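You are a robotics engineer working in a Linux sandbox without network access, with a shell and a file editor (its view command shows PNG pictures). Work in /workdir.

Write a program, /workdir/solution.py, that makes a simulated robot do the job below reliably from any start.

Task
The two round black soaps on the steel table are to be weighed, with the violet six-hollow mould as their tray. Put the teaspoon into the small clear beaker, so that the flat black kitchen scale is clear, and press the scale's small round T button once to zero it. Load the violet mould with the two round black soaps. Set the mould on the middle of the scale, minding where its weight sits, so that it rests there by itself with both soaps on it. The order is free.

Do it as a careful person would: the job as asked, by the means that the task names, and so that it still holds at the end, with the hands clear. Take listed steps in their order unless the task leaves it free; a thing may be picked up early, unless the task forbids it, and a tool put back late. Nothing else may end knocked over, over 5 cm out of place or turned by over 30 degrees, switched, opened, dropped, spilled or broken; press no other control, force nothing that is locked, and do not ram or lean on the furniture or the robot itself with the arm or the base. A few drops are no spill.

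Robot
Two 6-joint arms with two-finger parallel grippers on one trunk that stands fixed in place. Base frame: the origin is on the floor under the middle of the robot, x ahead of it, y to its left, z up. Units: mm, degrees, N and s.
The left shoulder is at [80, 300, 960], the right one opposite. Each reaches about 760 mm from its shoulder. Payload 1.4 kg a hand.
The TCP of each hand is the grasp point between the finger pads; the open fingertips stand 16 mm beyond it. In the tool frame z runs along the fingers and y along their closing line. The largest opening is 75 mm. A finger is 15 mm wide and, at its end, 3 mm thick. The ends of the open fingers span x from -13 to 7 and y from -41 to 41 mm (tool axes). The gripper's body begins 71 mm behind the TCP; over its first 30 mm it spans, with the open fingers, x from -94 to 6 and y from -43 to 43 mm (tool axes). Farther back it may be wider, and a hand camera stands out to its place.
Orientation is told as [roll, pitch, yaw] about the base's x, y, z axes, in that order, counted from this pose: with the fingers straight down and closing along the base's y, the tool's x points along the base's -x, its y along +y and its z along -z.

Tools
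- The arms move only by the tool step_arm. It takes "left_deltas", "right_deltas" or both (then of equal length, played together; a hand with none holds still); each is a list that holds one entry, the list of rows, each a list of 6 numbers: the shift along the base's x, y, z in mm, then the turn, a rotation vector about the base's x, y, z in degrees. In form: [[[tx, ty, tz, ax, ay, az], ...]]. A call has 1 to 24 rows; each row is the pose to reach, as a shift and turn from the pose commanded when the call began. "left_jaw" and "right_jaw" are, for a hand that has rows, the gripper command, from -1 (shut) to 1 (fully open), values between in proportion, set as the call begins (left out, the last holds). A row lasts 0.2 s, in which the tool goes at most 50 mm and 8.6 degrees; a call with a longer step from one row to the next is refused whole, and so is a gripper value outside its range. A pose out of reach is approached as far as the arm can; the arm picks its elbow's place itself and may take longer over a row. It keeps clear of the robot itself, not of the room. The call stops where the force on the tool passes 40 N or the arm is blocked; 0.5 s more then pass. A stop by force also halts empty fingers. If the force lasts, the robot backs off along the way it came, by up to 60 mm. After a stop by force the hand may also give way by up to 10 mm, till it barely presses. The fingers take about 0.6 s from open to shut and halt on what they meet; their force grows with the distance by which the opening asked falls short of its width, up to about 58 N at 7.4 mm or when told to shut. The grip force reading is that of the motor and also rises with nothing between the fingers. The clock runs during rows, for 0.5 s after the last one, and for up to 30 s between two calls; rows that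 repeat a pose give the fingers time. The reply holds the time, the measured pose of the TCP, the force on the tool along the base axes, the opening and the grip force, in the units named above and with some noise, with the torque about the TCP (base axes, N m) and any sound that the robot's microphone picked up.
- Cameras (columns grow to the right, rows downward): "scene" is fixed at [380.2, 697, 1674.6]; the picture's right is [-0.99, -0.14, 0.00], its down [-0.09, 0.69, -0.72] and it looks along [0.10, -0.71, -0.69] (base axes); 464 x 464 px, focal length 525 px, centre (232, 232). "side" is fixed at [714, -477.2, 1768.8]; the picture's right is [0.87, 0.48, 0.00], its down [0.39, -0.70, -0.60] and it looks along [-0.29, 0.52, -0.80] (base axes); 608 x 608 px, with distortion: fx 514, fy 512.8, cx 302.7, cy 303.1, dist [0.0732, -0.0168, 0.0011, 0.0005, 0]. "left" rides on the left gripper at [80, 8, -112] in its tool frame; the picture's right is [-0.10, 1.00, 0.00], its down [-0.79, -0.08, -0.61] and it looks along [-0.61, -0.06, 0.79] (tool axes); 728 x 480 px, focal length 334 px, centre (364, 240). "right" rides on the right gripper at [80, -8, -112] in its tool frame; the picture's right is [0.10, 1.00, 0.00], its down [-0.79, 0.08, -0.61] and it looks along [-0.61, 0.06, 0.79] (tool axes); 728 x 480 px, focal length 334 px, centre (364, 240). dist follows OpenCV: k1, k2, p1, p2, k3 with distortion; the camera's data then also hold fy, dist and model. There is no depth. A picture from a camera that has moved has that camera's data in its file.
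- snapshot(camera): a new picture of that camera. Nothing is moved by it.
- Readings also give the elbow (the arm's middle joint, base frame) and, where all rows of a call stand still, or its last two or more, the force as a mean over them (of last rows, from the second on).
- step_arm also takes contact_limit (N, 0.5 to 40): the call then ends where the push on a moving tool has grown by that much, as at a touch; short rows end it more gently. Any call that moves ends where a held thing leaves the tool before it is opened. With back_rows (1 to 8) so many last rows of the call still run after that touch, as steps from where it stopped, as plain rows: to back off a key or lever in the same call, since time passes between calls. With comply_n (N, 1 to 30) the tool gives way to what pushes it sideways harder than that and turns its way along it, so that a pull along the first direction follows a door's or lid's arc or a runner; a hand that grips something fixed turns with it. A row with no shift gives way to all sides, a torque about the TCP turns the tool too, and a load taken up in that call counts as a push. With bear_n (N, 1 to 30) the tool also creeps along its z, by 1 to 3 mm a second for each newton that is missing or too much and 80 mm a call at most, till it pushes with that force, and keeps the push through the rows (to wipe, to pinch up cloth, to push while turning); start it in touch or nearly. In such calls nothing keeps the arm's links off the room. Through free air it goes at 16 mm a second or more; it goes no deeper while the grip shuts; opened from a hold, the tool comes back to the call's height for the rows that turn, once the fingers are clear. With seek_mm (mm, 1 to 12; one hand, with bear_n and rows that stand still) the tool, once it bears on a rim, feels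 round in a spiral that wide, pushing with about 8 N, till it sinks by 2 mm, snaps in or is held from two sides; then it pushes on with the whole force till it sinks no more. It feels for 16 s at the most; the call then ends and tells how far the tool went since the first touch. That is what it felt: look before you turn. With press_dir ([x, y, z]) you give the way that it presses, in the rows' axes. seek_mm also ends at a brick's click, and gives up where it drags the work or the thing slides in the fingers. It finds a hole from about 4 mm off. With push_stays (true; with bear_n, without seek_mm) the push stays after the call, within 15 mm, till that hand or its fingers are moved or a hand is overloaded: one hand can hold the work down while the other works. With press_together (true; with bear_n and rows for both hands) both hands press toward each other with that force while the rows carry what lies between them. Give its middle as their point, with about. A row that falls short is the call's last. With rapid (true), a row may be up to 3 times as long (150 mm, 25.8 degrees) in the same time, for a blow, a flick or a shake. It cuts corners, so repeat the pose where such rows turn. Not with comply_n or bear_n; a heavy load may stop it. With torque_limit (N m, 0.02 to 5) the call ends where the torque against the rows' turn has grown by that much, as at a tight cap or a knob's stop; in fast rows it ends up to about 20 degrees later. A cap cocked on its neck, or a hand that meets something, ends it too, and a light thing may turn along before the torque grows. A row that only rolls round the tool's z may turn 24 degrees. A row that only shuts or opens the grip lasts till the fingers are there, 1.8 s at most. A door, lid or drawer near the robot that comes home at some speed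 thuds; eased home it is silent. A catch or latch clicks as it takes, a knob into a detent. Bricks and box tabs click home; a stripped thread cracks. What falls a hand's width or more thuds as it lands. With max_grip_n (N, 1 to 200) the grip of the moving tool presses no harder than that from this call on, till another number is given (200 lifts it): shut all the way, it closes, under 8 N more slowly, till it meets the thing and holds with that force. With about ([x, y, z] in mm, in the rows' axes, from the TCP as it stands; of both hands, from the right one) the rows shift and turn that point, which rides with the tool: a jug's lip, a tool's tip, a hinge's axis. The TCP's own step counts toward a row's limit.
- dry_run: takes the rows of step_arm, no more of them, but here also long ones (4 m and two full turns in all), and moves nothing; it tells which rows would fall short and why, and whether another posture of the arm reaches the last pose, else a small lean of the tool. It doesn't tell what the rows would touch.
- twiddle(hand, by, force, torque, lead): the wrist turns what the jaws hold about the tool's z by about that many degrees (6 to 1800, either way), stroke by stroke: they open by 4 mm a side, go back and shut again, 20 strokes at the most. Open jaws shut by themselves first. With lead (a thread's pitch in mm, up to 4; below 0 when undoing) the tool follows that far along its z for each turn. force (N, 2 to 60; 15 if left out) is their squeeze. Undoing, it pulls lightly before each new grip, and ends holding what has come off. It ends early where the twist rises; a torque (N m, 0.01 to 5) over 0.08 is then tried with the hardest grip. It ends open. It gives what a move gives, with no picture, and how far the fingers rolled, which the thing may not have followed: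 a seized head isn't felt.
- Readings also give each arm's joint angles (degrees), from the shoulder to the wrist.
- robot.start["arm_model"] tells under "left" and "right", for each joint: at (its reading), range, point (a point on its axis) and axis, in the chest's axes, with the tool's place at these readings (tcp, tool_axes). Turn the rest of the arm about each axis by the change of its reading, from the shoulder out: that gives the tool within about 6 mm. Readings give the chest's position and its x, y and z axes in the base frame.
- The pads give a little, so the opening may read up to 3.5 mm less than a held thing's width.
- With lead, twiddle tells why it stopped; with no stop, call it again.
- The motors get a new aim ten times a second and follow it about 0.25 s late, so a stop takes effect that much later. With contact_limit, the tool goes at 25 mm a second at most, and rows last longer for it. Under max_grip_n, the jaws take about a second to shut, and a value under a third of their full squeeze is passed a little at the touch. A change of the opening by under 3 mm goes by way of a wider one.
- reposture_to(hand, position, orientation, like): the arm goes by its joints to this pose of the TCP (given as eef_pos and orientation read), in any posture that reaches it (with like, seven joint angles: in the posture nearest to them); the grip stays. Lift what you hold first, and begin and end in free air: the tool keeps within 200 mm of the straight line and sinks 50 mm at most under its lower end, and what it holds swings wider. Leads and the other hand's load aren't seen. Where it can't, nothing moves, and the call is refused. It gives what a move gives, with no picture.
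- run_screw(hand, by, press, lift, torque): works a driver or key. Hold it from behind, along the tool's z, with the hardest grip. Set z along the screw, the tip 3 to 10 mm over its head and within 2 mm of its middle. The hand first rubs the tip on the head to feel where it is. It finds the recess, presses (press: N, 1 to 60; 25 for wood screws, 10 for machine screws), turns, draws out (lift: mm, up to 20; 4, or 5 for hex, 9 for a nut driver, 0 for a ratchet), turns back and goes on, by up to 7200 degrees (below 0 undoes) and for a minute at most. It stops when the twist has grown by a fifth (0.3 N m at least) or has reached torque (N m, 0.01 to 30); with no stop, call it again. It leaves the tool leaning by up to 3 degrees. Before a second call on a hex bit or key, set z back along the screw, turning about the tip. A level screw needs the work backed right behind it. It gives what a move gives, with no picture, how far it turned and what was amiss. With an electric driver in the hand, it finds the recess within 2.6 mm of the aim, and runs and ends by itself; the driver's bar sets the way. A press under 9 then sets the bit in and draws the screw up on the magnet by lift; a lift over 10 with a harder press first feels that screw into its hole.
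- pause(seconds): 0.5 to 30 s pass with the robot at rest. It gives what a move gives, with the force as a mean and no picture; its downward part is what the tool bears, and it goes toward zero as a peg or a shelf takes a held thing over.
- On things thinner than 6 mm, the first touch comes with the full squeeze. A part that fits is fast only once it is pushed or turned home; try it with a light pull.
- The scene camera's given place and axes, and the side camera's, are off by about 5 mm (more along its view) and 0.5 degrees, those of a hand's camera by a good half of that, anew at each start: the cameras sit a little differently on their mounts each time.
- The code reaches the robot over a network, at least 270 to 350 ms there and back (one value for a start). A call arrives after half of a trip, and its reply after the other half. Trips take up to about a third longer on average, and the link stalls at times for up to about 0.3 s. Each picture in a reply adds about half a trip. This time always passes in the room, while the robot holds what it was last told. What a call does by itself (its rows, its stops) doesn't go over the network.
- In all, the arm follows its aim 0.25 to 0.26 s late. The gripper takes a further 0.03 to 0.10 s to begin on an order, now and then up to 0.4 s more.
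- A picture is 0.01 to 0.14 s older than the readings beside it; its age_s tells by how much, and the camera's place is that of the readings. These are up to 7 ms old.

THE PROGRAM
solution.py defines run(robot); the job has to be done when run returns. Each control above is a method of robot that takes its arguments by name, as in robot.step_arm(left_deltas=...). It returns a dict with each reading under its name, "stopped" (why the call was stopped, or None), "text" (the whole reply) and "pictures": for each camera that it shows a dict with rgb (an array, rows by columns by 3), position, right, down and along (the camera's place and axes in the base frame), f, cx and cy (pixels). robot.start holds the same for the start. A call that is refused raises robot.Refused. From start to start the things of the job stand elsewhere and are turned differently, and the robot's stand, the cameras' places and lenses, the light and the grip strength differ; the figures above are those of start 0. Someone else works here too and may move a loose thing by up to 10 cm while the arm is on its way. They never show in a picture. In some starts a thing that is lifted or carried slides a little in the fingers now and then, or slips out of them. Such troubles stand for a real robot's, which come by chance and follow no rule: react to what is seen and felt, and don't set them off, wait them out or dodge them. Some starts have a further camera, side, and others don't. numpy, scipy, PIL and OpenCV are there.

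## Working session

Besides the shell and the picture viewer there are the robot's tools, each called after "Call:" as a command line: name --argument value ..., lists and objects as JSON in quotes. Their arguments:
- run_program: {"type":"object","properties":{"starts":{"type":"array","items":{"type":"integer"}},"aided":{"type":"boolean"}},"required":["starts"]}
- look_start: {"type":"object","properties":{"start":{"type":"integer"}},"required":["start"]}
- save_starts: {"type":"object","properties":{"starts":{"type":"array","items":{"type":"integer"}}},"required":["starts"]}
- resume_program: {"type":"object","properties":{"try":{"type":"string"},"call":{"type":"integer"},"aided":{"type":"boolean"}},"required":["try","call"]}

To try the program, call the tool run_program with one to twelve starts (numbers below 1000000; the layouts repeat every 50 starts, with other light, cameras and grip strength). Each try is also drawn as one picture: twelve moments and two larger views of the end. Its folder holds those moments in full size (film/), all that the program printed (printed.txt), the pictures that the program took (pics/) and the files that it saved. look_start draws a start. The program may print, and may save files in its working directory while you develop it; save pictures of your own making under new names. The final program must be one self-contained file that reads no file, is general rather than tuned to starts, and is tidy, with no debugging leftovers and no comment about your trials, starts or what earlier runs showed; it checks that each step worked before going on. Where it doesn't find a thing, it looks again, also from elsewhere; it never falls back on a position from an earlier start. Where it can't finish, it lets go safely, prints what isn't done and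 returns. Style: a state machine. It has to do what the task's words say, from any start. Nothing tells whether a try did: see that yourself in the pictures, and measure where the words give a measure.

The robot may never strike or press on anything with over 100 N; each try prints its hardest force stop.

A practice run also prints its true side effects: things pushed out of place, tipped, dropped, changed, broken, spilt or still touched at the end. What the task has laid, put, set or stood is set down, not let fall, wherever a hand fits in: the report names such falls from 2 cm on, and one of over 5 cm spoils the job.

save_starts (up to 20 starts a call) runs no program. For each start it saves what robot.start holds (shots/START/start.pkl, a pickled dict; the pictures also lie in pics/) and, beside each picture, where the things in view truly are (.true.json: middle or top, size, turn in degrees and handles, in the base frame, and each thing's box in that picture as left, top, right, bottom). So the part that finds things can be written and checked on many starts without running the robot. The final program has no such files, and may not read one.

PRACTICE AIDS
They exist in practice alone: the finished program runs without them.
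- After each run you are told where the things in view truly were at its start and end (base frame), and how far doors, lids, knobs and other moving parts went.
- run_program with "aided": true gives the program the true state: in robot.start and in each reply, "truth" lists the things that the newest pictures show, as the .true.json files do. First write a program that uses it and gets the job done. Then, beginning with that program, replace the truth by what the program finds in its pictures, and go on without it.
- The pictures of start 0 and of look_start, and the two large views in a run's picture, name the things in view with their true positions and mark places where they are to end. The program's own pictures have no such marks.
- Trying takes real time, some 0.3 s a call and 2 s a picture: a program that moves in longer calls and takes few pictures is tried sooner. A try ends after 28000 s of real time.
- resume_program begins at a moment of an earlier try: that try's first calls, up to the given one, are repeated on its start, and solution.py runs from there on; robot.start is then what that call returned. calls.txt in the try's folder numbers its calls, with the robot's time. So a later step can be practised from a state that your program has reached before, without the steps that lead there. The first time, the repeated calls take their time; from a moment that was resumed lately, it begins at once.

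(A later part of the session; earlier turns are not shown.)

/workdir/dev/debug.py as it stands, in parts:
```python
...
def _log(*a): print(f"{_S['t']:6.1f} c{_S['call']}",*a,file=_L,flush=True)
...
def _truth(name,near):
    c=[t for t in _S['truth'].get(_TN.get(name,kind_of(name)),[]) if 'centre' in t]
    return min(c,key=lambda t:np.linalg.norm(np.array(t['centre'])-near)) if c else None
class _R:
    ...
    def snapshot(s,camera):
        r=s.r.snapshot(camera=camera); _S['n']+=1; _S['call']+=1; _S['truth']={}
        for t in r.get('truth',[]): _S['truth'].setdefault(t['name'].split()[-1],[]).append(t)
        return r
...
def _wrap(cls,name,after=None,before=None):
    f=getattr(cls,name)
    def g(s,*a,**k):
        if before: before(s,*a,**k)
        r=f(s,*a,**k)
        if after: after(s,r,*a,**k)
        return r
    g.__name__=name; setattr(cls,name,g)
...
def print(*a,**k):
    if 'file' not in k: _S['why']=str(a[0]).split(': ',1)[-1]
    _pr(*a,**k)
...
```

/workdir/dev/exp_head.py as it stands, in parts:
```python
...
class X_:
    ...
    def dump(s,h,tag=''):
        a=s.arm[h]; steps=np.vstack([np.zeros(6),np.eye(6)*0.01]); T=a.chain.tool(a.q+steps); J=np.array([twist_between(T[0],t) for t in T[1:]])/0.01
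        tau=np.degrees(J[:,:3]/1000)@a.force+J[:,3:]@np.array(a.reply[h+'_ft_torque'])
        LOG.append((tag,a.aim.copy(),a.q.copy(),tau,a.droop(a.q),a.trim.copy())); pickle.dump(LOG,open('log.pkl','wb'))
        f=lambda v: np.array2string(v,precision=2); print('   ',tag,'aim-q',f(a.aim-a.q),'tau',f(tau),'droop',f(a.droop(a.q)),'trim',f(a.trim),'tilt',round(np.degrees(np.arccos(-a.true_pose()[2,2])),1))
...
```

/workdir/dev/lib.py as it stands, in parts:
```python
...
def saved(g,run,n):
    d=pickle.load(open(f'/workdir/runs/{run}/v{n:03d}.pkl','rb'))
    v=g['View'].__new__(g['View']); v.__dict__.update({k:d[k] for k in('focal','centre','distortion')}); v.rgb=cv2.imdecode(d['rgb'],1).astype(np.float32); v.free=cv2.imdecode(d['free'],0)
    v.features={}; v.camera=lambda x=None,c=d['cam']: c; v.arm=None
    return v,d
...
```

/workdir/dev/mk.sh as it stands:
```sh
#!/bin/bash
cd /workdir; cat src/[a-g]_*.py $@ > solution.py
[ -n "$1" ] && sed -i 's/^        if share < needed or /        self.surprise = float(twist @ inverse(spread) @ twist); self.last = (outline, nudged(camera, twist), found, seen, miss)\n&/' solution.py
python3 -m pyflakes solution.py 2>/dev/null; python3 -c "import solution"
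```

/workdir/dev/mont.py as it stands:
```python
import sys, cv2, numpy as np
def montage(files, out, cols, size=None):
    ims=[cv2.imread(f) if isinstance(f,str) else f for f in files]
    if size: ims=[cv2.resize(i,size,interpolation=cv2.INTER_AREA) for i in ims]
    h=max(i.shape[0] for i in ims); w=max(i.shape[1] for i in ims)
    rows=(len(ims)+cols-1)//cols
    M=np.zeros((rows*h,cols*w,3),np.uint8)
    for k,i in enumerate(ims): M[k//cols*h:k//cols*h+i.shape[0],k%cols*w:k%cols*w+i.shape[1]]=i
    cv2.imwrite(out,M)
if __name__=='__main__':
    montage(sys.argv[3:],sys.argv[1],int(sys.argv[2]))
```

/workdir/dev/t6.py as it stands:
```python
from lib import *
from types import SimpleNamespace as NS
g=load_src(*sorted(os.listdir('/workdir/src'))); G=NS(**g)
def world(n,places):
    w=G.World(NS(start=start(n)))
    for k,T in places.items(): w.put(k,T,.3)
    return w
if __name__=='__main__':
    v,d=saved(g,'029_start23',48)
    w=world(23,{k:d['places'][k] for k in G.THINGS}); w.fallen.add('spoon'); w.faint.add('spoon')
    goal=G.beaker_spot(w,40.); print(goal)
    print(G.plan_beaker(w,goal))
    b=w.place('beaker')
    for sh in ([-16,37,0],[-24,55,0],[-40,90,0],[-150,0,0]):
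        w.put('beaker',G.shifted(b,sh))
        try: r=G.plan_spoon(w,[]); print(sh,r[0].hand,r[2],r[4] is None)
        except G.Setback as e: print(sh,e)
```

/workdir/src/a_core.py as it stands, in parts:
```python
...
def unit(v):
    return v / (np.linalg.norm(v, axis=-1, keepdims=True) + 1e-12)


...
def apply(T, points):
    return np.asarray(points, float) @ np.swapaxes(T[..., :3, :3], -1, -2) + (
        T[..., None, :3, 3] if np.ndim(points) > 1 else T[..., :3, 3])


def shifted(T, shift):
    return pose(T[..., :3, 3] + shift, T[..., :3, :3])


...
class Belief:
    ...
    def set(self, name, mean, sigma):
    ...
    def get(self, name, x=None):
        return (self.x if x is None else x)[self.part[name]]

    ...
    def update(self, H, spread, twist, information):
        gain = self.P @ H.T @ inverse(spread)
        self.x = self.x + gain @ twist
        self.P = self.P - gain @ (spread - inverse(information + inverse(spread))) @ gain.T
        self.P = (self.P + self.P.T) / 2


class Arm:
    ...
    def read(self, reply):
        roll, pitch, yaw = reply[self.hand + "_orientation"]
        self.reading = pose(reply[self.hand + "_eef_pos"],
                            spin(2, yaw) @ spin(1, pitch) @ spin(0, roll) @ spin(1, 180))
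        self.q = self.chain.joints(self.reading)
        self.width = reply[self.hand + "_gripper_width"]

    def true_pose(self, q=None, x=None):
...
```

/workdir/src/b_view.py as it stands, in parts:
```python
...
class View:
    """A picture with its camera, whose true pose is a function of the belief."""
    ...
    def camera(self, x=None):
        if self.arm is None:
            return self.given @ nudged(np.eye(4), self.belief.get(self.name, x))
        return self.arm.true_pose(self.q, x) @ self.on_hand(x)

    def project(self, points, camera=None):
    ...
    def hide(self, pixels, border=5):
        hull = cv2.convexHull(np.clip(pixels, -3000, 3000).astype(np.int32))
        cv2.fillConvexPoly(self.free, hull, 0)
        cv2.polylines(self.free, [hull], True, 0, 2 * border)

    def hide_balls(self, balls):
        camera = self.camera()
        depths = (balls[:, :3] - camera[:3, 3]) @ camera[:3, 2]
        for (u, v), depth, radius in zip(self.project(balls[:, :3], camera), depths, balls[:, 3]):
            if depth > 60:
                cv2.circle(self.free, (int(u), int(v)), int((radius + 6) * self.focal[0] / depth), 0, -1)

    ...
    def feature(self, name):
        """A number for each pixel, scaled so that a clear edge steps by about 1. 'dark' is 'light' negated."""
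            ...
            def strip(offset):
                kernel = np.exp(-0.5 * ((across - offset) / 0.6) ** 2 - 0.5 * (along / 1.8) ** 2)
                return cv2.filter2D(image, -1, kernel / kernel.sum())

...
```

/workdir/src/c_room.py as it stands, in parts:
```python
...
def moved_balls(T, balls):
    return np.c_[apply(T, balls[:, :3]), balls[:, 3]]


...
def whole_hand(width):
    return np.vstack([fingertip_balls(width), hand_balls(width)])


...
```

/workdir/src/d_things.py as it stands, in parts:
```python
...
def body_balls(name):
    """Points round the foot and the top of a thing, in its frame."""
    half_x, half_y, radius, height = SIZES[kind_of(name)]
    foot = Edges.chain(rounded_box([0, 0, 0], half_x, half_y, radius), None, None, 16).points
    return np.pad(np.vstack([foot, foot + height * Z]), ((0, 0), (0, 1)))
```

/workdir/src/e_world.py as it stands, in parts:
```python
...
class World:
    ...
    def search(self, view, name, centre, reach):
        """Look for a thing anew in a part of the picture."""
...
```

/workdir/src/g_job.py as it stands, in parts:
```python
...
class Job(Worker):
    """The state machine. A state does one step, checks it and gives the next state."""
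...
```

Call:
run_program --starts '[237,238,239,240,241,242,243,244,245,246,247,248]'

```text
start 237: the program ran to its end; ended at 279 s after 165 calls; force stops 0; side effects: none; picture: runs/040_start237/film.png
truly, at the start (base frame, mm): teaspoon middle [611.0, 130.0, 925.0], turned 168.0 degrees; lab beaker middle [632.0, 272.0, 947.0], turned -88.0 degrees; kitchen scale tare button middle [484.0, 45.0, 919.0], slid to -0.0 (shut 0.0, open 2.0); round charcoal soap middle [480.0, -330.0, 912.0], turned -90.0 degrees; left violet soap mould middle [520.0, -130.0, 915.0], turned 0.0 degrees; round charcoal soap middle [600.0, -330.0, 912.0], turned -90.0 degrees; kitchen scale pan top [588.0, 100.0, 918.0], turned -90.0 degrees; kitchen scale middle [570.0, 100.0, 909.0], turned -90.0 degrees
truly, at the end (base frame, mm): teaspoon middle [647.0, 257.0, 970.0], turned 138.0 degrees; lab beaker middle [632.0, 272.0, 947.0], turned -88.0 degrees; kitchen scale tare button middle [484.0, 45.0, 919.0], slid to -0.0 (shut 0.0, open 2.0); round charcoal soap middle [616.0, 75.0, 960.0], turned -24.0 degrees; left violet soap mould middle [585.0, 100.0, 933.0], turned 35.0 degrees; round charcoal soap middle [571.0, 141.0, 960.0], turned -27.0 degrees; kitchen scale middle [570.0, 100.0, 909.0], turned -90.0 degrees
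truly, parts that move: kitchen scale tare button slides from 0 (shut) to 2 (open) mm: -0 at the start, -0 to 2 on the way, -0 at the end; blender's run key slides from 0 (shut) to 2 (open) mm: -0 at the start, -0 to -0 on the way, -0 at the end; induction plate heat dial turns from 210 (shut) to 0 (open) degrees: 210 at the start, 210 to 210 on the way, 210 at the end
Done.

start 238: the program ran to its end; ended at 286 s after 170 calls; force stops 0; side effects: none; picture: runs/040_start238/film.png
truly, at the start (base frame, mm): teaspoon middle [552.0, 87.0, 925.0], turned -113.0 degrees; lab beaker middle [491.0, 286.0, 947.0], turned 164.0 degrees; kitchen scale tare button middle [484.0, 45.0, 919.0], slid to -0.0 (shut 0.0, open 2.0); round charcoal soap middle [480.0, -330.0, 912.0], turned -90.0 degrees; left violet soap mould middle [520.0, -130.0, 915.0], turned 0.0 degrees; round charcoal soap middle [600.0, -330.0, 912.0], turned -90.0 degrees; kitchen scale pan top [588.0, 100.0, 918.0], turned -90.0 degrees; kitchen scale middle [570.0, 100.0, 909.0], turned -90.0 degrees
truly, at the end (base frame, mm): teaspoon middle [460.0, 347.0, 907.0], turned -29.0 degrees; lab beaker middle [472.0, 275.0, 947.0], turned 157.0 degrees; kitchen scale tare button middle [484.0, 45.0, 919.0], slid to -0.0 (shut 0.0, open 2.0); round charcoal soap middle [603.0, 67.0, 960.0], turned -42.0 degrees; left violet soap mould middle [585.0, 100.0, 933.0], turned 10.0 degrees; round charcoal soap middle [587.0, 142.0, 960.0], turned -53.0 degrees; kitchen scale pan top [588.0, 100.0, 918.0], turned -90.0 degrees; kitchen scale middle [570.0, 100.0, 909.0], turned -90.0 degrees
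truly, parts that move: kitchen scale tare button slides from 0 (shut) to 2 (open) mm: -0 at the start, -0 to 2 on the way, -0 at the end
load_soap: the right arm was stopped: stopped in row 8 (right hand): the held thing left the tool; the commanded pose is now the measured one
Done.

start 239: the program ran to its end; ended at 303 s after 183 calls; force stops 0; side effects: none; picture: runs/040_start239/film.png
truly, at the start (base frame, mm): teaspoon middle [608.0, 86.0, 925.0], turned -21.0 degrees; lab beaker middle [521.0, 355.0, 947.0], turned -33.0 degrees; kitchen scale tare button middle [484.0, 45.0, 919.0], slid to -0.0 (shut 0.0, open 2.0); round charcoal soap middle [480.0, -330.0, 912.0], turned -90.0 degrees; left violet soap mould middle [520.0, -130.0, 915.0], turned 0.0 degrees; round charcoal soap middle [600.0, -330.0, 912.0], turned -90.0 degrees; kitchen scale pan top [588.0, 100.0, 918.0], turned -90.0 degrees; kitchen scale middle [570.0, 100.0, 909.0], turned -90.0 degrees
truly, at the end (base frame, mm): teaspoon middle [523.0, 346.0, 964.0], turned 75.0 degrees; lab beaker middle [521.0, 355.0, 947.0], turned -33.0 degrees; kitchen scale tare button middle [484.0, 45.0, 919.0], slid to -0.0 (shut 0.0, open 2.0); round charcoal soap middle [598.0, 60.0, 960.0], turned -50.0 degrees; left violet soap mould middle [584.0, 98.0, 933.0], turned 10.0 degrees; round charcoal soap middle [581.0, 137.0, 960.0], turned -54.0 degrees; kitchen scale pan top [588.0, 100.0, 918.0], turned -90.0 degrees; kitchen scale middle [570.0, 100.0, 909.0], turned -90.0 degrees
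truly, parts that move: kitchen scale tare button slides from 0 (shut) to 2 (open) mm: -0 at the start, -0 to 2 on the way, -0 at the end; blender's run key slides from 0 (shut) to 2 (open) mm: -0 at the start, -0 to -0 on the way, -0 at the end
set_mould: the right arm was stopped: stopped in row 16 (right hand): the held thing left the tool; the commanded pose is now the measured one
Done.

start 240: the program ran to its end; ended at 262 s after 151 calls; force stops 0; side effects: none; picture: runs/040_start240/film.png
truly, at the start (base frame, mm): teaspoon middle [506.0, 116.0, 925.0], turned -10.0 degrees; lab beaker middle [531.0, 304.0, 947.0], turned -73.0 degrees; kitchen scale tare button middle [434.0, 95.0, 919.0], slid to -0.0 (shut 0.0, open 2.0); round charcoal soap middle [430.0, -280.0, 912.0], turned -90.0 degrees; left violet soap mould middle [470.0, -80.0, 915.0], turned 0.0 degrees; round charcoal soap middle [550.0, -280.0, 912.0], turned -90.0 degrees; kitchen scale pan top [538.0, 150.0, 918.0], turned -90.0 degrees; kitchen scale middle [520.0, 150.0, 909.0], turned -90.0 degrees
truly, at the end (base frame, mm): teaspoon middle [535.0, 348.0, 971.0], turned -122.0 degrees; lab beaker middle [525.0, 329.0, 947.0], turned -74.0 degrees; kitchen scale tare button middle [434.0, 95.0, 919.0], slid to -0.0 (shut 0.0, open 2.0); round charcoal soap middle [556.0, 115.0, 960.0], turned -60.0 degrees; left violet soap mould middle [538.0, 150.0, 933.0], turned 10.0 degrees; round charcoal soap middle [540.0, 191.0, 960.0], turned -51.0 degrees; kitchen scale pan top [538.0, 150.0, 918.0], turned -90.0 degrees; kitchen scale middle [520.0, 150.0, 909.0], turned -90.0 degrees
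truly, parts that move: kitchen scale tare button slides from 0 (shut) to 2 (open) mm: -0 at the start, -0 to 2 on the way, -0 at the end
Done.

start 241: the program ran to its end; ended at 251 s after 141 calls; force stops 0; side effects: none; picture: runs/040_start241/film.png
truly, at the start (base frame, mm): teaspoon middle [596.0, 32.0, 925.0], turned -94.0 degrees; lab beaker middle [565.0, 299.0, 947.0], turned -91.0 degrees; kitchen scale tare button middle [434.0, -5.0, 919.0], slid to -0.0 (shut 0.0, open 2.0); round charcoal soap middle [430.0, -380.0, 912.0], turned -90.0 degrees; left violet soap mould middle [470.0, -180.0, 915.0], turned 0.0 degrees; round charcoal soap middle [550.0, -380.0, 912.0], turned -90.0 degrees; kitchen scale pan top [538.0, 50.0, 918.0], turned -90.0 degrees; kitchen scale middle [520.0, 50.0, 909.0], turned -90.0 degrees; splash goggles middle [716.0, 441.0, 919.0], turned -87.0 degrees
truly, at the end (base frame, mm): teaspoon middle [559.0, 277.0, 971.0], turned 66.0 degrees; lab beaker middle [565.0, 299.0, 947.0], turned -91.0 degrees; kitchen scale tare button middle [434.0, -5.0, 919.0], slid to -0.0 (shut 0.0, open 2.0); round charcoal soap middle [552.0, 15.0, 960.0], turned -57.0 degrees; left violet soap mould middle [535.0, 52.0, 933.0], turned 10.0 degrees; round charcoal soap middle [537.0, 94.0, 960.0], turned -50.0 degrees; kitchen scale pan top [538.0, 50.0, 918.0], turned -90.0 degrees; kitchen scale middle [520.0, 50.0, 909.0], turned -90.0 degrees; splash goggles middle [716.0, 441.0, 919.0], turned -87.0 degrees
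truly, parts that move: kitchen scale tare button slides from 0 (shut) to 2 (open) mm: -0 at the start, -0 to 2 on the way, -0 at the end; induction plate heat dial turns from 210 (shut) to 0 (open) degrees: 210 at the start, 210 to 210 on the way, 210 at the end
Done.

start 242: the program ran to its end; ended at 253 s after 144 calls; force stops 0; side effects: none; picture: runs/040_start242/film.png
truly, at the start (base frame, mm): teaspoon middle [584.0, 87.0, 925.0], turned -84.0 degrees; lab beaker middle [646.0, 261.0, 947.0], turned 151.0 degrees; kitchen scale tare button middle [484.0, 45.0, 919.0], slid to -0.0 (shut 0.0, open 2.0); round charcoal soap middle [480.0, -330.0, 912.0], turned -90.0 degrees; left violet soap mould middle [520.0, -130.0, 915.0], turned 0.0 degrees; round charcoal soap middle [600.0, -330.0, 912.0], turned -90.0 degrees; kitchen scale pan top [588.0, 100.0, 918.0], turned -90.0 degrees; kitchen scale middle [570.0, 100.0, 909.0], turned -90.0 degrees
truly, at the end (base frame, mm): teaspoon middle [652.0, 257.0, 963.0], turned 155.0 degrees; lab beaker middle [646.0, 261.0, 947.0], turned 151.0 degrees; kitchen scale tare button middle [484.0, 45.0, 919.0], slid to -0.0 (shut 0.0, open 2.0); round charcoal soap middle [615.0, 72.0, 960.0], turned -36.0 degrees; left violet soap mould middle [584.0, 97.0, 933.0], turned 34.0 degrees; round charcoal soap middle [569.0, 139.0, 960.0], turned -28.0 degrees; kitchen scale pan top [588.0, 100.0, 918.0], turned -90.0 degrees; kitchen scale middle [570.0, 100.0, 909.0], turned -90.0 degrees
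truly, parts that move: kitchen scale tare button slides from 0 (shut) to 2 (open) mm: -0 at the start, -0 to 2 on the way, -0 at the end; blender's run key slides from 0 (shut) to 2 (open) mm: -0 at the start, -0 to -0 on the way, -0 at the end; induction plate heat dial turns from 210 (shut) to 0 (open) degrees: 210 at the start, 210 to 210 on the way, 210 at the end
Done.

start 243: the program ran to its end; ended at 313 s after 180 calls; force stops 0; side effects: none; picture: runs/040_start243/film.png
truly, at the start (base frame, mm): teaspoon middle [661.0, 78.0, 925.0], turned 2.0 degrees; lab beaker middle [630.0, 349.0, 947.0], turned -78.0 degrees; kitchen scale tare button middle [534.0, 45.0, 919.0], slid to -0.0 (shut 0.0, open 2.0); round charcoal soap middle [530.0, -330.0, 912.0], turned -90.0 degrees; left violet soap mould middle [570.0, -130.0, 915.0], turned 0.0 degrees; round charcoal soap middle [650.0, -330.0, 912.0], turned -90.0 degrees; kitchen scale pan top [638.0, 100.0, 918.0], turned -90.0 degrees; kitchen scale middle [620.0, 100.0, 909.0], turned -90.0 degrees; splash goggles middle [816.0, 491.0, 919.0], turned -87.0 degrees
truly, at the end (base frame, mm): teaspoon middle [615.0, 341.0, 967.0], turned 24.0 degrees; lab beaker middle [630.0, 349.0, 947.0], turned -78.0 degrees; kitchen scale tare button middle [534.0, 45.0, 919.0], slid to -0.0 (shut 0.0, open 2.0); round charcoal soap middle [652.0, 68.0, 960.0], turned -49.0 degrees; left violet soap mould middle [636.0, 104.0, 933.0], turned 10.0 degrees; round charcoal soap middle [637.0, 145.0, 960.0], turned -55.0 degrees; kitchen scale pan top [638.0, 100.0, 918.0], turned -90.0 degrees; kitchen scale middle [620.0, 100.0, 909.0], turned -90.0 degrees
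truly, parts that move: kitchen scale tare button slides from 0 (shut) to 2 (open) mm: -0 at the start, -0 to 2 on the way, -0 at the end; blender's run key slides from 0 (shut) to 2 (open) mm: -0 at the start, -0 to -0 on the way, -0 at the end
load_soap: the right arm was stopped: stopped in row 8 (right hand): the held thing left the tool; the commanded pose is now the measured one
Done.

start 244: the program ran to its end; ended at 281 s after 160 calls; force stops 0; side effects: none; picture: runs/040_start244/film.png
truly, at the start (base frame, mm): teaspoon middle [611.0, 154.0, 925.0], turned -132.0 degrees; lab beaker middle [586.0, 444.0, 947.0], turned 56.0 degrees; kitchen scale tare button middle [534.0, 95.0, 919.0], slid to -0.0 (shut 0.0, open 2.0); round charcoal soap middle [530.0, -280.0, 912.0], turned -90.0 degrees; left violet soap mould middle [570.0, -80.0, 915.0], turned 0.0 degrees; round charcoal soap middle [650.0, -280.0, 912.0], turned -90.0 degrees; kitchen scale pan top [638.0, 150.0, 918.0], turned -90.0 degrees; kitchen scale middle [620.0, 150.0, 909.0], turned -90.0 degrees
truly, at the end (base frame, mm): teaspoon middle [589.0, 466.0, 971.0], turned -89.0 degrees; lab beaker middle [586.0, 444.0, 947.0], turned 56.0 degrees; kitchen scale tare button middle [534.0, 95.0, 919.0], slid to -0.0 (shut 0.0, open 2.0); round charcoal soap middle [655.0, 112.0, 960.0], turned -62.0 degrees; left violet soap mould middle [639.0, 148.0, 933.0], turned 10.0 degrees; round charcoal soap middle [641.0, 190.0, 960.0], turned -55.0 degrees; kitchen scale middle [620.0, 150.0, 909.0], turned -90.0 degrees
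truly, parts that move: kitchen scale tare button slides from 0 (shut) to 2 (open) mm: -0 at the start, -0 to 2 on the way, -0 at the end; blender's run key slides from 0 (shut) to 2 (open) mm: -0 at the start, -0 to -0 on the way, -0 at the end
Done.

start 245: the program ran to its end; ended at 261 s after 149 calls; force stops 0; side effects: none; picture: runs/040_start245/film.png
truly, at the start (base frame, mm): teaspoon middle [678.0, 110.0, 925.0], turned -55.0 degrees; lab beaker middle [616.0, 305.0, 947.0], turned 9.0 degrees; kitchen scale tare button middle [534.0, 45.0, 919.0], slid to -0.0 (shut 0.0, open 2.0); round charcoal soap middle [530.0, -330.0, 912.0], turned -90.0 degrees; left violet soap mould middle [570.0, -130.0, 915.0], turned 0.0 degrees; round charcoal soap middle [650.0, -330.0, 912.0], turned -90.0 degrees; kitchen scale pan top [638.0, 100.0, 918.0], turned -90.0 degrees; kitchen scale middle [620.0, 100.0, 909.0], turned -90.0 degrees; splash goggles middle [816.0, 491.0, 919.0], turned -87.0 degrees
truly, at the end (base frame, mm): teaspoon middle [596.0, 318.0, 969.0], turned -19.0 degrees; lab beaker middle [611.0, 310.0, 947.0], turned 9.0 degrees; kitchen scale tare button middle [534.0, 45.0, 919.0], slid to -0.0 (shut 0.0, open 2.0); round charcoal soap middle [653.0, 65.0, 960.0], turned -42.0 degrees; left violet soap mould middle [631.0, 100.0, 933.0], turned 20.0 degrees; round charcoal soap middle [626.0, 141.0, 960.0], turned -45.0 degrees; kitchen scale middle [620.0, 100.0, 909.0], turned -90.0 degrees
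truly, parts that move: kitchen scale tare button slides from 0 (shut) to 2 (open) mm: -0 at the start, -0 to 2 on the way, -0 at the end
Done.

start 246: the program ran to its end; ended at 253 s after 146 calls; force stops 0; side effects: none; picture: runs/040_start246/film.png
truly, at the start (base frame, mm): teaspoon middle [573.0, 45.0, 925.0], turned -34.0 degrees; lab beaker middle [664.0, 319.0, 947.0], turned 1.0 degrees; kitchen scale tare button middle [534.0, -5.0, 919.0], slid to -0.0 (shut 0.0, open 2.0); round charcoal soap middle [530.0, -380.0, 912.0], turned -90.0 degrees; left violet soap mould middle [570.0, -180.0, 915.0], turned 0.0 degrees; round charcoal soap middle [650.0, -380.0, 912.0], turned -90.0 degrees; kitchen scale pan top [638.0, 50.0, 918.0], turned -90.0 degrees; kitchen scale middle [620.0, 50.0, 909.0], turned -90.0 degrees; splash goggles middle [816.0, 441.0, 919.0], turned -87.0 degrees
truly, at the end (base frame, mm): teaspoon middle [652.0, 312.0, 963.0], turned -2.0 degrees; lab beaker middle [659.0, 313.0, 947.0], turned 1.0 degrees; kitchen scale tare button middle [534.0, -5.0, 919.0], slid to -0.0 (shut 0.0, open 2.0); round charcoal soap middle [651.0, 15.0, 960.0], turned -46.0 degrees; left violet soap mould middle [634.0, 51.0, 933.0], turned 10.0 degrees; round charcoal soap middle [633.0, 91.0, 960.0], turned -54.0 degrees; kitchen scale pan top [638.0, 50.0, 918.0], turned -90.0 degrees
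truly, parts that move: kitchen scale tare button slides from 0 (shut) to 2 (open) mm: -0 at the start, -0 to 2 on the way, -0 at the end; induction plate heat dial turns from 210 (shut) to 0 (open) degrees: 210 at the start, 210 to 210 on the way, 210 at the end
Done.

start 247: the program ran to its end; ended at 233 s after 137 calls; force stops 0; side effects: none; picture: runs/040_start247/film.png
truly, at the start (base frame, mm): teaspoon middle [577.0, 144.0, 925.0], turned -10.0 degrees; lab beaker middle [609.0, 299.0, 947.0], turned 87.0 degrees; kitchen scale tare button middle [484.0, 45.0, 919.0], slid to -0.0 (shut 0.0, open 2.0); round charcoal soap middle [480.0, -330.0, 912.0], turned -90.0 degrees; left violet soap mould middle [520.0, -130.0, 915.0], turned 0.0 degrees; round charcoal soap middle [600.0, -330.0, 912.0], turned -90.0 degrees; kitchen scale pan top [588.0, 100.0, 918.0], turned -90.0 degrees; kitchen scale middle [570.0, 100.0, 909.0], turned -90.0 degrees
truly, at the end (base frame, mm): teaspoon middle [605.0, 308.0, 964.0], turned -58.0 degrees; lab beaker middle [609.0, 299.0, 947.0], turned 87.0 degrees; kitchen scale tare button middle [484.0, 45.0, 919.0], slid to -0.0 (shut 0.0, open 2.0); round charcoal soap middle [603.0, 63.0, 960.0], turned -50.0 degrees; left violet soap mould middle [585.0, 99.0, 933.0], turned 10.0 degrees; round charcoal soap middle [586.0, 140.0, 960.0], turned -52.0 degrees; kitchen scale pan top [588.0, 100.0, 918.0], turned -90.0 degrees; kitchen scale middle [570.0, 100.0, 909.0], turned -90.0 degrees
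truly, parts that move: kitchen scale tare button slides from 0 (shut) to 2 (open) mm: -0 at the start, -0 to 2 on the way, -0 at the end; induction plate heat dial turns from 210 (shut) to 0 (open) degrees: 210 at the start, 210 to 210 on the way, 210 at the end
Done.

start 248: the program ran to its end; ended at 240 s after 136 calls; force stops 0; side effects: none; picture: runs/040_start248/film.png
truly, at the start (base frame, mm): teaspoon middle [521.0, 97.0, 925.0], turned 12.0 degrees; lab beaker middle [459.0, 334.0, 947.0], turned -6.0 degrees; kitchen scale tare button middle [434.0, 45.0, 919.0], slid to -0.0 (shut 0.0, open 2.0); round charcoal soap middle [430.0, -330.0, 912.0], turned -90.0 degrees; left violet soap mould middle [470.0, -130.0, 915.0], turned 0.0 degrees; round charcoal soap middle [550.0, -330.0, 912.0], turned -90.0 degrees; kitchen scale pan top [538.0, 100.0, 918.0], turned -90.0 degrees; kitchen scale middle [520.0, 100.0, 909.0], turned -90.0 degrees
truly, at the end (base frame, mm): teaspoon middle [471.0, 354.0, 971.0], turned -116.0 degrees; lab beaker middle [459.0, 334.0, 947.0], turned -6.0 degrees; kitchen scale tare button middle [434.0, 45.0, 919.0], slid to -0.0 (shut 0.0, open 2.0); round charcoal soap middle [550.0, 58.0, 960.0], turned -39.0 degrees; left violet soap mould middle [535.0, 95.0, 933.0], turned 8.0 degrees; round charcoal soap middle [539.0, 135.0, 960.0], turned -52.0 degrees; kitchen scale pan top [538.0, 100.0, 918.0], turned -90.0 degrees; kitchen scale middle [520.0, 100.0, 909.0], turned -90.0 degrees
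truly, parts that move: kitchen scale tare button slides from 0 (shut) to 2 (open) mm: -0 at the start, -0 to 2 on the way, -0 at the end; blender's run key slides from 0 (shut) to 2 (open) mm: -0 at the start, -0 to -0 on the way, -0 at the end
Done.
```

```bash
cd /workdir; cp solution.py dev/final_040.py; ls runs/040_start238/pics | grep png | head -34 | tr '\n' ' '; sed -n 25,66p runs/040_start238/calls.txt | awk '{printf "%s:%s:%s ",$1,$2,substr($4,1,2)}'
```

```text
000_left.png 000_right.png 000_scene.png 000_side.png 006_scene.png 007_side.png 010_left.png 011_scene.png 012_side.png 014_left.png 017_left.png 021_right.png 022_scene.png 023_side.png 025_right.png 028_right.png 032_left.png 035_left.png 038_left.png 053_scene.png 054_side.png 063_scene.png 064_side.png 066_left.png 067_scene.png 068_side.png 072_right.png 075_right.png 088_right.png 095_right.png 096_scene.png 097_side.png 099_right.png 101_right.png 25:40.9:st 26:41.2:sn 27:51.5:st 28:51.8:sn 29:53.8:st 30:55.0:st 31:55.3:sn 32:56.9:st 33:58.1:st 34:59.3:st 35:60.5:st 36:62.4:st 37:64.5:st 38:67.1:st 39:68.8:st 40:74.4:st 41:76.3:st 42:76.6:sn 43:77.0:sn 44:78.5:st 45:81.3:st 46:82.5:st 47:84.5:st 48:87.0:st 49:90.6:st 50:90.9:sn 51:91.4:sn 52:93.5:st 53:93.8:sn 54:94.6:sn 55:95.1:sn 56:97.3:st 57:100.2:st 58:100.5:sn 59:102.2:st 60:103.4:st 61:103.7:sn 62:105.2:st 63:106.5:st 64:107.7:st 65:108.9:st 66:110.7:st 
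```

View /workdir/runs/040_start238/film.png

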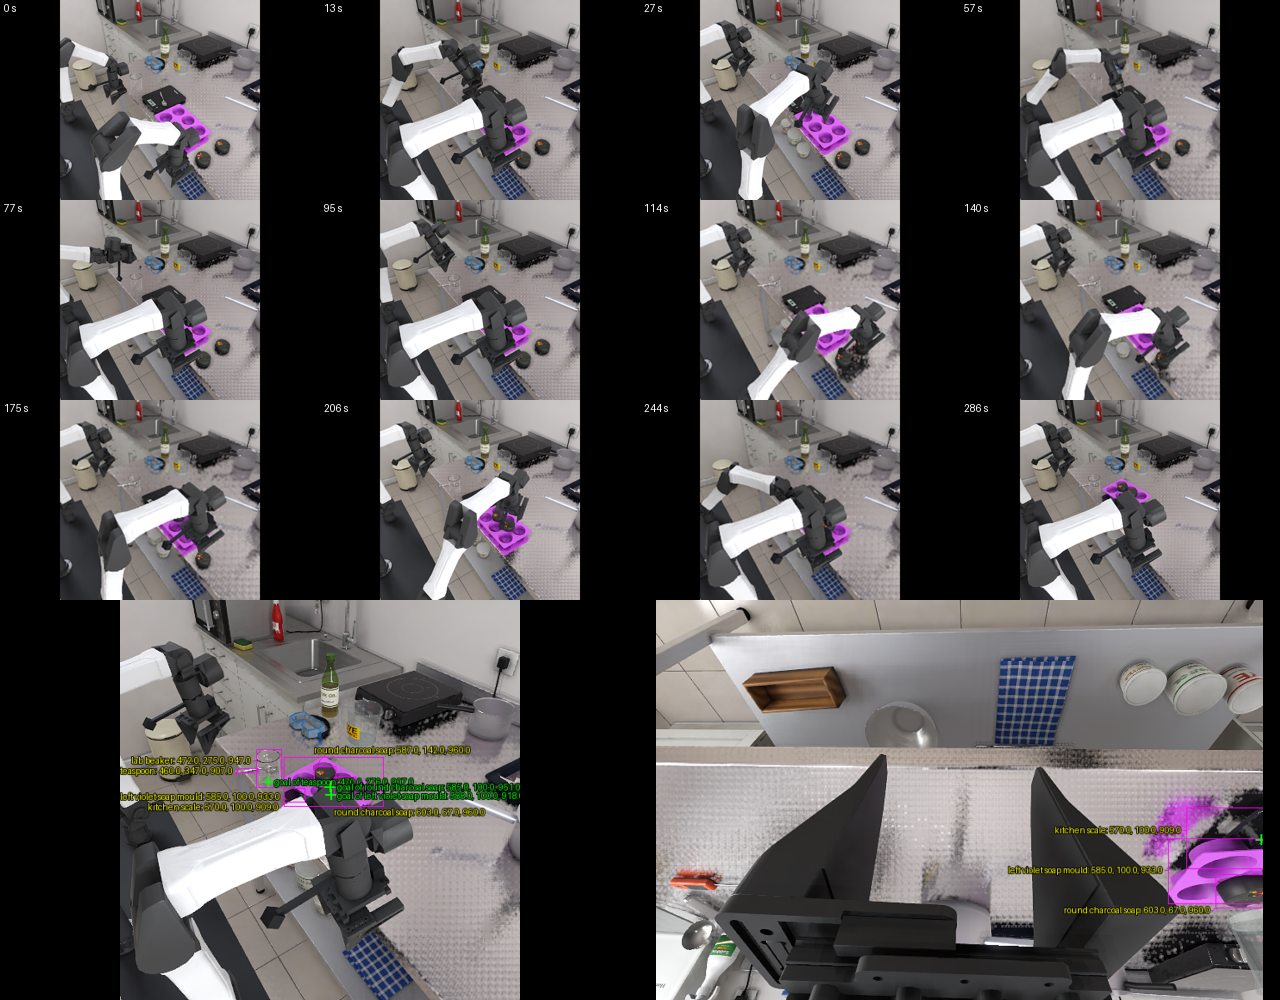

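```bash
cd /workdir/dev; cat > z.py <<'E'
import sys,glob,json,cv2,numpy as np
from mont import montage
d=glob.glob(f'/workdir/runs/{sys.argv[1]}')[0]; P=np.array(eval(sys.argv[2]),float); ims=[]
for a in sys.argv[3:]:
    f=glob.glob(d+f'/{"film" if a[0]=="f" else "pics"}/{a.lstrip("f")}_*.png')[0]; j=d+'/pics/000_scene.json' if a[0]=='f' else f[:-3]+'json'
    c=json.load(open(j)); q=np.array([c[k] for k in('right','down','along')])@(P-c['position']); u=q[:2]/q[2]*c['f']+[c['cx'],c['cy']]; k=q[2]/c['f']*1.05
    t=cv2.warpAffine(cv2.imread(f),np.array([[k,0,130-k*u[0]],[0,k,130-k*u[1]]]),(260,260),flags=cv2.INTER_CUBIC); cv2.putText(t,f.split('/')[-1][:-4],(4,14),0,.5,(0,255,0)); ims.append(t)
montage(ims,'m.png',5)
E
python3 z.py 040_start238 "[485,286,990]" 038 053 054 063 064 066 068 f08 f10 f11
```

```text
(no output)
```

View /workdir/dev/m.png

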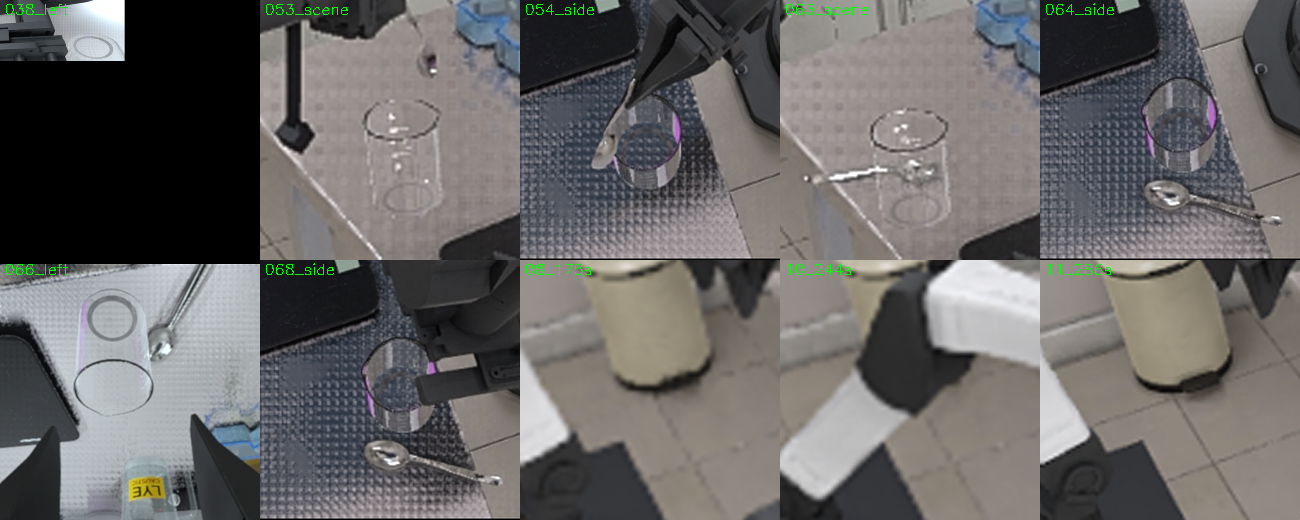

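```bash
cd /workdir; cat > dev/spy.py <<'E'

def _spy2(s,r,*a,**k):
    if s.held and s.held.name=='spoon' and 'truth' in s.robot.start:
        s.robot.snapshot(camera='side'); T=s.true_pose()@s.held.frame; c=apply(T,[0,0,7]); t=_truth('spoon',c)
        if t: _log('      held off',(np.array(t['centre'])-c)@T[:3,:3],{k:t[k] for k in t if k not in('name','box','size','centre')},'x',T[:3,0].round(2).tolist(),'w',s.width)
_wrap(Arm,"step",_spy2)
Job.load_soap=lambda s:None
E
dev/mk.sh dev/debug.py dev/spy.py
```

```text
(no output)
```

Call:
run_program --starts '[238]' --aided true

```text
start 238: the program ran to its end; ended at 95 s after 59 calls; force stops 0; side effects: none; picture: runs/041_start238/film.png
truly, at the start (base frame, mm): teaspoon middle [552.0, 87.0, 925.0], turned -113.0 degrees; lab beaker middle [491.0, 286.0, 947.0], turned 164.0 degrees; kitchen scale tare button middle [484.0, 45.0, 919.0], slid to -0.0 (shut 0.0, open 2.0); round charcoal soap middle [480.0, -330.0, 912.0], turned -90.0 degrees; left violet soap mould middle [520.0, -130.0, 915.0], turned 0.0 degrees; round charcoal soap middle [600.0, -330.0, 912.0], turned -90.0 degrees; kitchen scale pan top [588.0, 100.0, 918.0], turned -90.0 degrees; kitchen scale middle [570.0, 100.0, 909.0], turned -90.0 degrees
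truly, at the end (base frame, mm): teaspoon middle [506.0, 296.0, 971.0], turned -167.0 degrees; lab beaker middle [491.0, 286.0, 947.0], turned 164.0 degrees; kitchen scale tare button middle [484.0, 45.0, 919.0], slid to -0.0 (shut 0.0, open 2.0); round charcoal soap middle [480.0, -330.0, 912.0], turned -90.0 degrees; left violet soap mould middle [520.0, -130.0, 915.0], turned 0.0 degrees; round charcoal soap middle [600.0, -330.0, 912.0], turned -90.0 degrees; kitchen scale pan top [588.0, 100.0, 918.0], turned -90.0 degrees; kitchen scale middle [570.0, 100.0, 909.0], turned -90.0 degrees; splash goggles middle [766.0, 491.0, 919.0], turned -87.0 degrees; jug of lye solution middle [840.0, 300.0, 972.0], turned 110.0 degrees
truly, parts that move: kitchen scale tare button slides from 0 (shut) to 2 (open) mm: -0 at the start, -0 to -0 on the way, -0 at the end
Not done: loading the mould with both soaps
Not done: zeroing the scale
Not done: setting the mould on the middle of the scale
Not done: the last check
```

```bash
cd /workdir; grep -E "PLAN|jaw|held|=====" runs/041_start238/log.txt | cut -c1-190; cd dev; python3 z.py 041_start238 "[485,286,990]" $(ls ../runs/041_start238/pics | grep scene.png | tail -2 | cut -c1-3) ; cp m.png m1.png; python3 z.py 040_start238 "[552,87,930]" 032 035 038; python3 -c "
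import cv2,numpy as np
a,b=cv2.imread('m1.png'),cv2.imread('m.png'); cv2.imwrite('m.png',np.hstack([a[:,:260],b[:,:780]]))"
```

```text
   0.0 c0 ===== rise 
   4.0 c2 ===== survey 
  33.2 c23 ===== seek_spoon 
  39.2 c26 ===== clear_scale 
  39.2 c26    PLAN along,flip,pitch,lean [-20, 180, -12, 20] skew 0  
  64.7 c38    l jaw 0 -> 2.1
  66.3 c40       held off [-1.6 -1.   1.1] {'yaw': -124.0, 'tilt': 64, 'foot_top_z': [936.0, 976.0], 'handles': [[564.0, 103.0, 955.0]]} x [-0.37, -0.93, 0.01] w 2.1
  66.3 c40 ===== insert_spoon 
  72.5 c42       held off [ 1.1  3.3 -4.7] {'yaw': -170.0, 'tilt': 91, 'foot_top_z': [1030.0, 1173.0], 'handles': [[518.0, 270.0, 1121.0]]} x [-0.23, -0.08, -0.97] w 2.1
  74.8 c44       held off [ 1.6  3.8 -4.7] {'yaw': 163.0, 'tilt': 95, 'foot_top_z': [1015.0, 1157.0], 'handles': [[500.0, 288.0, 1105.0]]} x [-0.18, 0.0, -0.98] w 2.1
  77.4 c48       held off [ 1.7  4.2 -3.8] {'yaw': 163.0, 'tilt': 95, 'foot_top_z': [1013.0, 1156.0], 'handles': [[501.0, 287.0, 1104.0]]} x [-0.18, 0.0, -0.98] w 2.1
  80.9 c50       held off [ 1.9  3.4 -4.9] {'yaw': 163.0, 'tilt': 95, 'foot_top_z': [909.0, 1052.0], 'handles': [[498.0, 287.0, 1000.0]]} x [-0.18, 0.0, -0.98] w 2.1
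  82.6 c52       held off [ 1.3  3.5 -4. ] {'yaw': 163.0, 'tilt': 95, 'foot_top_z': [909.0, 1052.0], 'handles': [[497.0, 287.0, 1000.0]]} x [-0.18, 0.0, -0.98] w 2.1
  85.1 c53    l jaw 32 -> 31.9
  87.5 c54 ===== check_beaker 
```

View /workdir/dev/m.png

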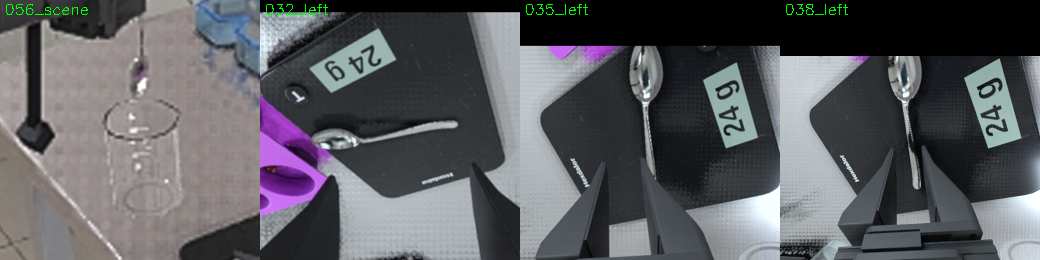

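```bash
cd /workdir/dev; cat > hang.py <<'E'
from t6 import *
import re
def tri(d,obs,P=np.array([485,286,990.])):
    A=np.zeros((3,3)); b=np.zeros(3)
    for a,t in obs:
        c=json.load(open(glob.glob(f'{d}/pics/{a}_*.json')[0])); R=np.array([c[k] for k in('right','down','along')]); q=R@(P-c['position']); k=q[2]/c['f']*1.05
        r=G.unit(np.r_[q[:2]/q[2]+(np.array(t)-130)/k/c['f'],1]@R); M=np.eye(3)-np.outer(r,r); A+=M; b+=M@c['position']
    return np.linalg.solve(A,b)
def hovers(pat):
    for f in sorted(glob.glob(f'/workdir/runs/{pat}/log.txt')):
        run=f.split('/')[-2]; L=open(f).read().split('\n'); plan=w=None
        first=[int(m[1]) for l in L if (m:=re.search(r'pic (\d+) (scene|side)',l))][:2]
        for i,l in enumerate(L):
            if 'PLAN' in l: plan=l.split('lean')[1].strip()
            if '= insert_spoon' in l:
                ns=[]
                for x in L[i+1:i+16]:
                    if '=====' in x or '--' in x or 'jaw' in x: break
                    if m:=re.search(r'pic (\d+) (scene|side)',x): ns.append(int(m[1]))
                if ns: yield run,plan,first,ns[:2]
if __name__=='__main__':
    print('bowl in 238',tri('/workdir/runs/040_start238',[('053',(170,62)),('054',(83,152))]))
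    rows=[]
    for run,plan,first,ns in hovers('0[2-4]?_start*'):
        if int(run[:3])<24: continue
        for n in ns:
            d=pickle.load(open(f'/workdir/runs/{run}/v{n:03d}.pkl','rb')); t=d['truth'].get('teaspoon')
            h=[a for a in d['arms'].values() if a[2]]
            if not t or not h or 'handles' not in t[0]: continue
            T,wd,(nm,fr,org)=h[0]; S=T@fr; c=np.array(t[0]['centre']); ax=G.unit(c-t[0]['handles'][0]); bowl=c+48*ax
            off=(bowl-G.apply(S,[48,0,7]))@T[:3,:3]; rows.append((np.linalg.norm((bowl-G.apply(S,[48,0,7]))[:2]),run,plan,wd,off))
            if run=='041_start238': print(run,'bowl',bowl,'tool axes',T[:3,:3].T.round(2).tolist())
            break
    rows.sort(key=lambda r:-r[0]); print(len(rows),np.percentile([r[0] for r in rows],[50,80,90,95]))
    for r in rows[:10]: print(round(r[0]),*r[1:])
E
python3 hang.py
```

```text
bowl in 238 [ 536.2  301.4 1039.1]
041_start238 bowl [ 493.   288.  1038.3] tool axes [[-0.16, -0.15, -0.97], [-0.42, 0.91, -0.07], [0.89, 0.4, -0.21]]
68 [ 6.3  9.5 10.6 15.9]
23 035_start137 [-40, 180, 17, 0] skew 0  over 7.5 [ 1.7  1.  23.4]
19 029_start107 [-30, 0, 40, 10] skew 0 1.8 [19.   3.5  7.6]
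18 027_start44 [-20, 180, -20, 10] skew 0 1.8 [-0.6 -3.7 18.3]
18 034_start125 [-20, 180, -12, -20] skew 0 1.5 [ 4.1 -2.5 19. ]
12 036_start144 [-20, 180, -20, 10] skew 0 1.9 [-2.  -1.8 12.4]
12 027_start105 [-30, 0, 40, 0] skew 0 7.0 [  2.2 -11.9  -4. ]
11 034_start121 [-30, 0, 32, -10] skew 0 6.3 [-5.1  7.1 -7.2]
10 027_start32 [-30, 180, -20, 0] skew 0 7.1 [  2.  -10.3   1.9]
10 027_start103 [-20, 180, -12, -20] skew 0 2.0 [2.8 7.7 7.3]
10 024_start17 [-20, 180, -5, 10] skew 0 6.5 [-2.8  7.7  6.3]
```

```bash
cd /workdir/dev; cat > hang2.py <<'E'
from hang import *
def view(run,n,unmask=False):
    v,d=saved(g,run,n)
    if unmask:
        for T,wd,h in d['arms'].values():
            if h:
                keep=v.free.copy(); v.free=np.ones_like(keep); v.hide(v.project(G.apply(T@h[1],G.body_balls('spoon')[:,:3])))
                v.free=(keep|(1-v.free)).astype(np.uint8); v.hide_balls(G.moved_balls(T,G.whole_hand(wd)))
    return v,d
def pack(v): 
    v.feature('light'); return dict(light=v.features['light'].astype(np.float16),free=v.free,cam=v.camera(),focal=v.focal,centre=v.centre,distortion=v.distortion,rgb=cv2.imencode('.jpg',v.rgb.astype(np.uint8))[1])
def unpack(p):
    v=G.View.__new__(G.View); v.__dict__.update(p); v.features={'light':p['light'].astype(np.float32)}; v.camera=lambda x=None,c=p['cam']:c; v.arm=None; return v
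if __name__=='__main__':
    H=[];B=[]
    for run,plan,first,ns in hovers('0[2-4]?_start*'):
        if int(run[:3])<24: continue
        F={(x:=view(run,n))[1]['camera']:x[0] for n in first[::-1]}
        V=[view(run,n,True) for n in ns]; d=V[0][1]; h=[a for a in d['arms'].values() if a[2]]
        t=[x[1]['truth']['teaspoon'][0] for x in V if 'handles' in x[1]['truth'].get('teaspoon',[{}])[0]]
        if not t or not h or any(x[1]['camera'] not in F for x in V): continue
        c=np.array(t[0]['centre']); bowl=c+48*G.unit(c-t[0]['handles'][0])
        H.append(dict(run=run,plan=plan,hand=h[0][0],frame=h[0][2][1],bowl=bowl,beaker=d['places']['beaker'],views={x[1]['camera']:(pack(x[0]),pack(F[x[1]['camera']])) for x in V},
            tb=[x[1]['truth']['beaker'][0]['centre'] for x in V if 'beaker' in x[1]['truth']]))
    for f in sorted(glob.glob('/workdir/runs/0[2-4]?_start*/log.txt')):
        run=f.split('/')[-2]
        if int(run[:3])<24: continue
        L=open(f).read(); P=[(int(a),b) for a,b in re.findall(r'pic (\d+) (\w+)',L)]; fx=[p for p in P if p[1] in('scene','side')]
        F={c:n for n,c in fx[:2][::-1]}; groups=[[n]+([n+1] if (n+1,'side') in fx else []) for n,c in fx[1:] if c=='scene']; seen=set()
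        for ns in groups:
            ds=[pickle.load(open(f'/workdir/runs/{run}/v{n:03d}.pkl','rb')) for n in ns]
            if any(a[2] for a in ds[0]['arms'].values()) or 'beaker' not in ds[0]['known']: continue
            t=[d['truth']['teaspoon'][0]['centre'] for d in ds if 'teaspoon' in d['truth']]; b=[d['truth']['beaker'][0]['centre'] for d in ds if 'beaker' in d['truth']]
            if not t or not b or tuple(t[0]) in seen or max(a[0][0,3] for a in ds[0]['arms'].values())>330: continue
            seen.add(tuple(t[0])); inside=t[0][2]>950 and np.hypot(*np.subtract(t[0],b[0])[:2])<35
            nx=[n for n,c in P if n>ns[-1]][:2]; bk=pickle.load(open(f'/workdir/runs/{run}/v{(nx or ns)[-1]:03d}.pkl','rb'))['places']['beaker']
            if np.hypot(*(bk[:2,3]-b[0][:2]))>14: continue
            B.append(dict(run=run,n=ns[0],inside=inside,spoon=t[0],beaker=bk,views={d['camera']:(pack(view(run,n)[0]),pack(view(run,F[d['camera']])[0])) for n,d in zip(ns,ds)}))
    # the failed try, with the cameras as calibrated in its rerun
    e=[b for b in B if b['run']=='041_start238'][0]; h=[x for x in H if x['run']=='041_start238'][0]
    def swap(views,ns):
        out={}
        for (c,(p,f)),n,n0 in zip(views.items(),ns,('006','007')):
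            def L(n): 
                v=G.View.__new__(G.View); v.rgb=cv2.imread(f'/workdir/runs/040_start238/pics/{n}_{c}.png')[...,::-1].astype(np.float32); v.features={}; return dict(light=v.feature('light'),rgb=cv2.imencode('.jpg',v.rgb.astype(np.uint8))[1])
            out[c]=(dict(p,**L(n)),dict(f,**L(n0)))
        return out
    B.append(dict(e,run='FAIL238',inside=False,spoon=[460,347,907],beaker=G.shifted(e['beaker'],[-19,-11,0]),views=swap(e['views'],('063','064'))))
    H.append(dict(h,run='FAIL238',bowl=np.array([536,301,1039.]),views=swap(h['views'],('053','054'))))
    pickle.dump((H,B),open('/tmp/hang.pkl','wb')); print(len(H),len(B),sum(b['inside'] for b in B))
E
python3 hang2.py
```

```text
69 170 83
```

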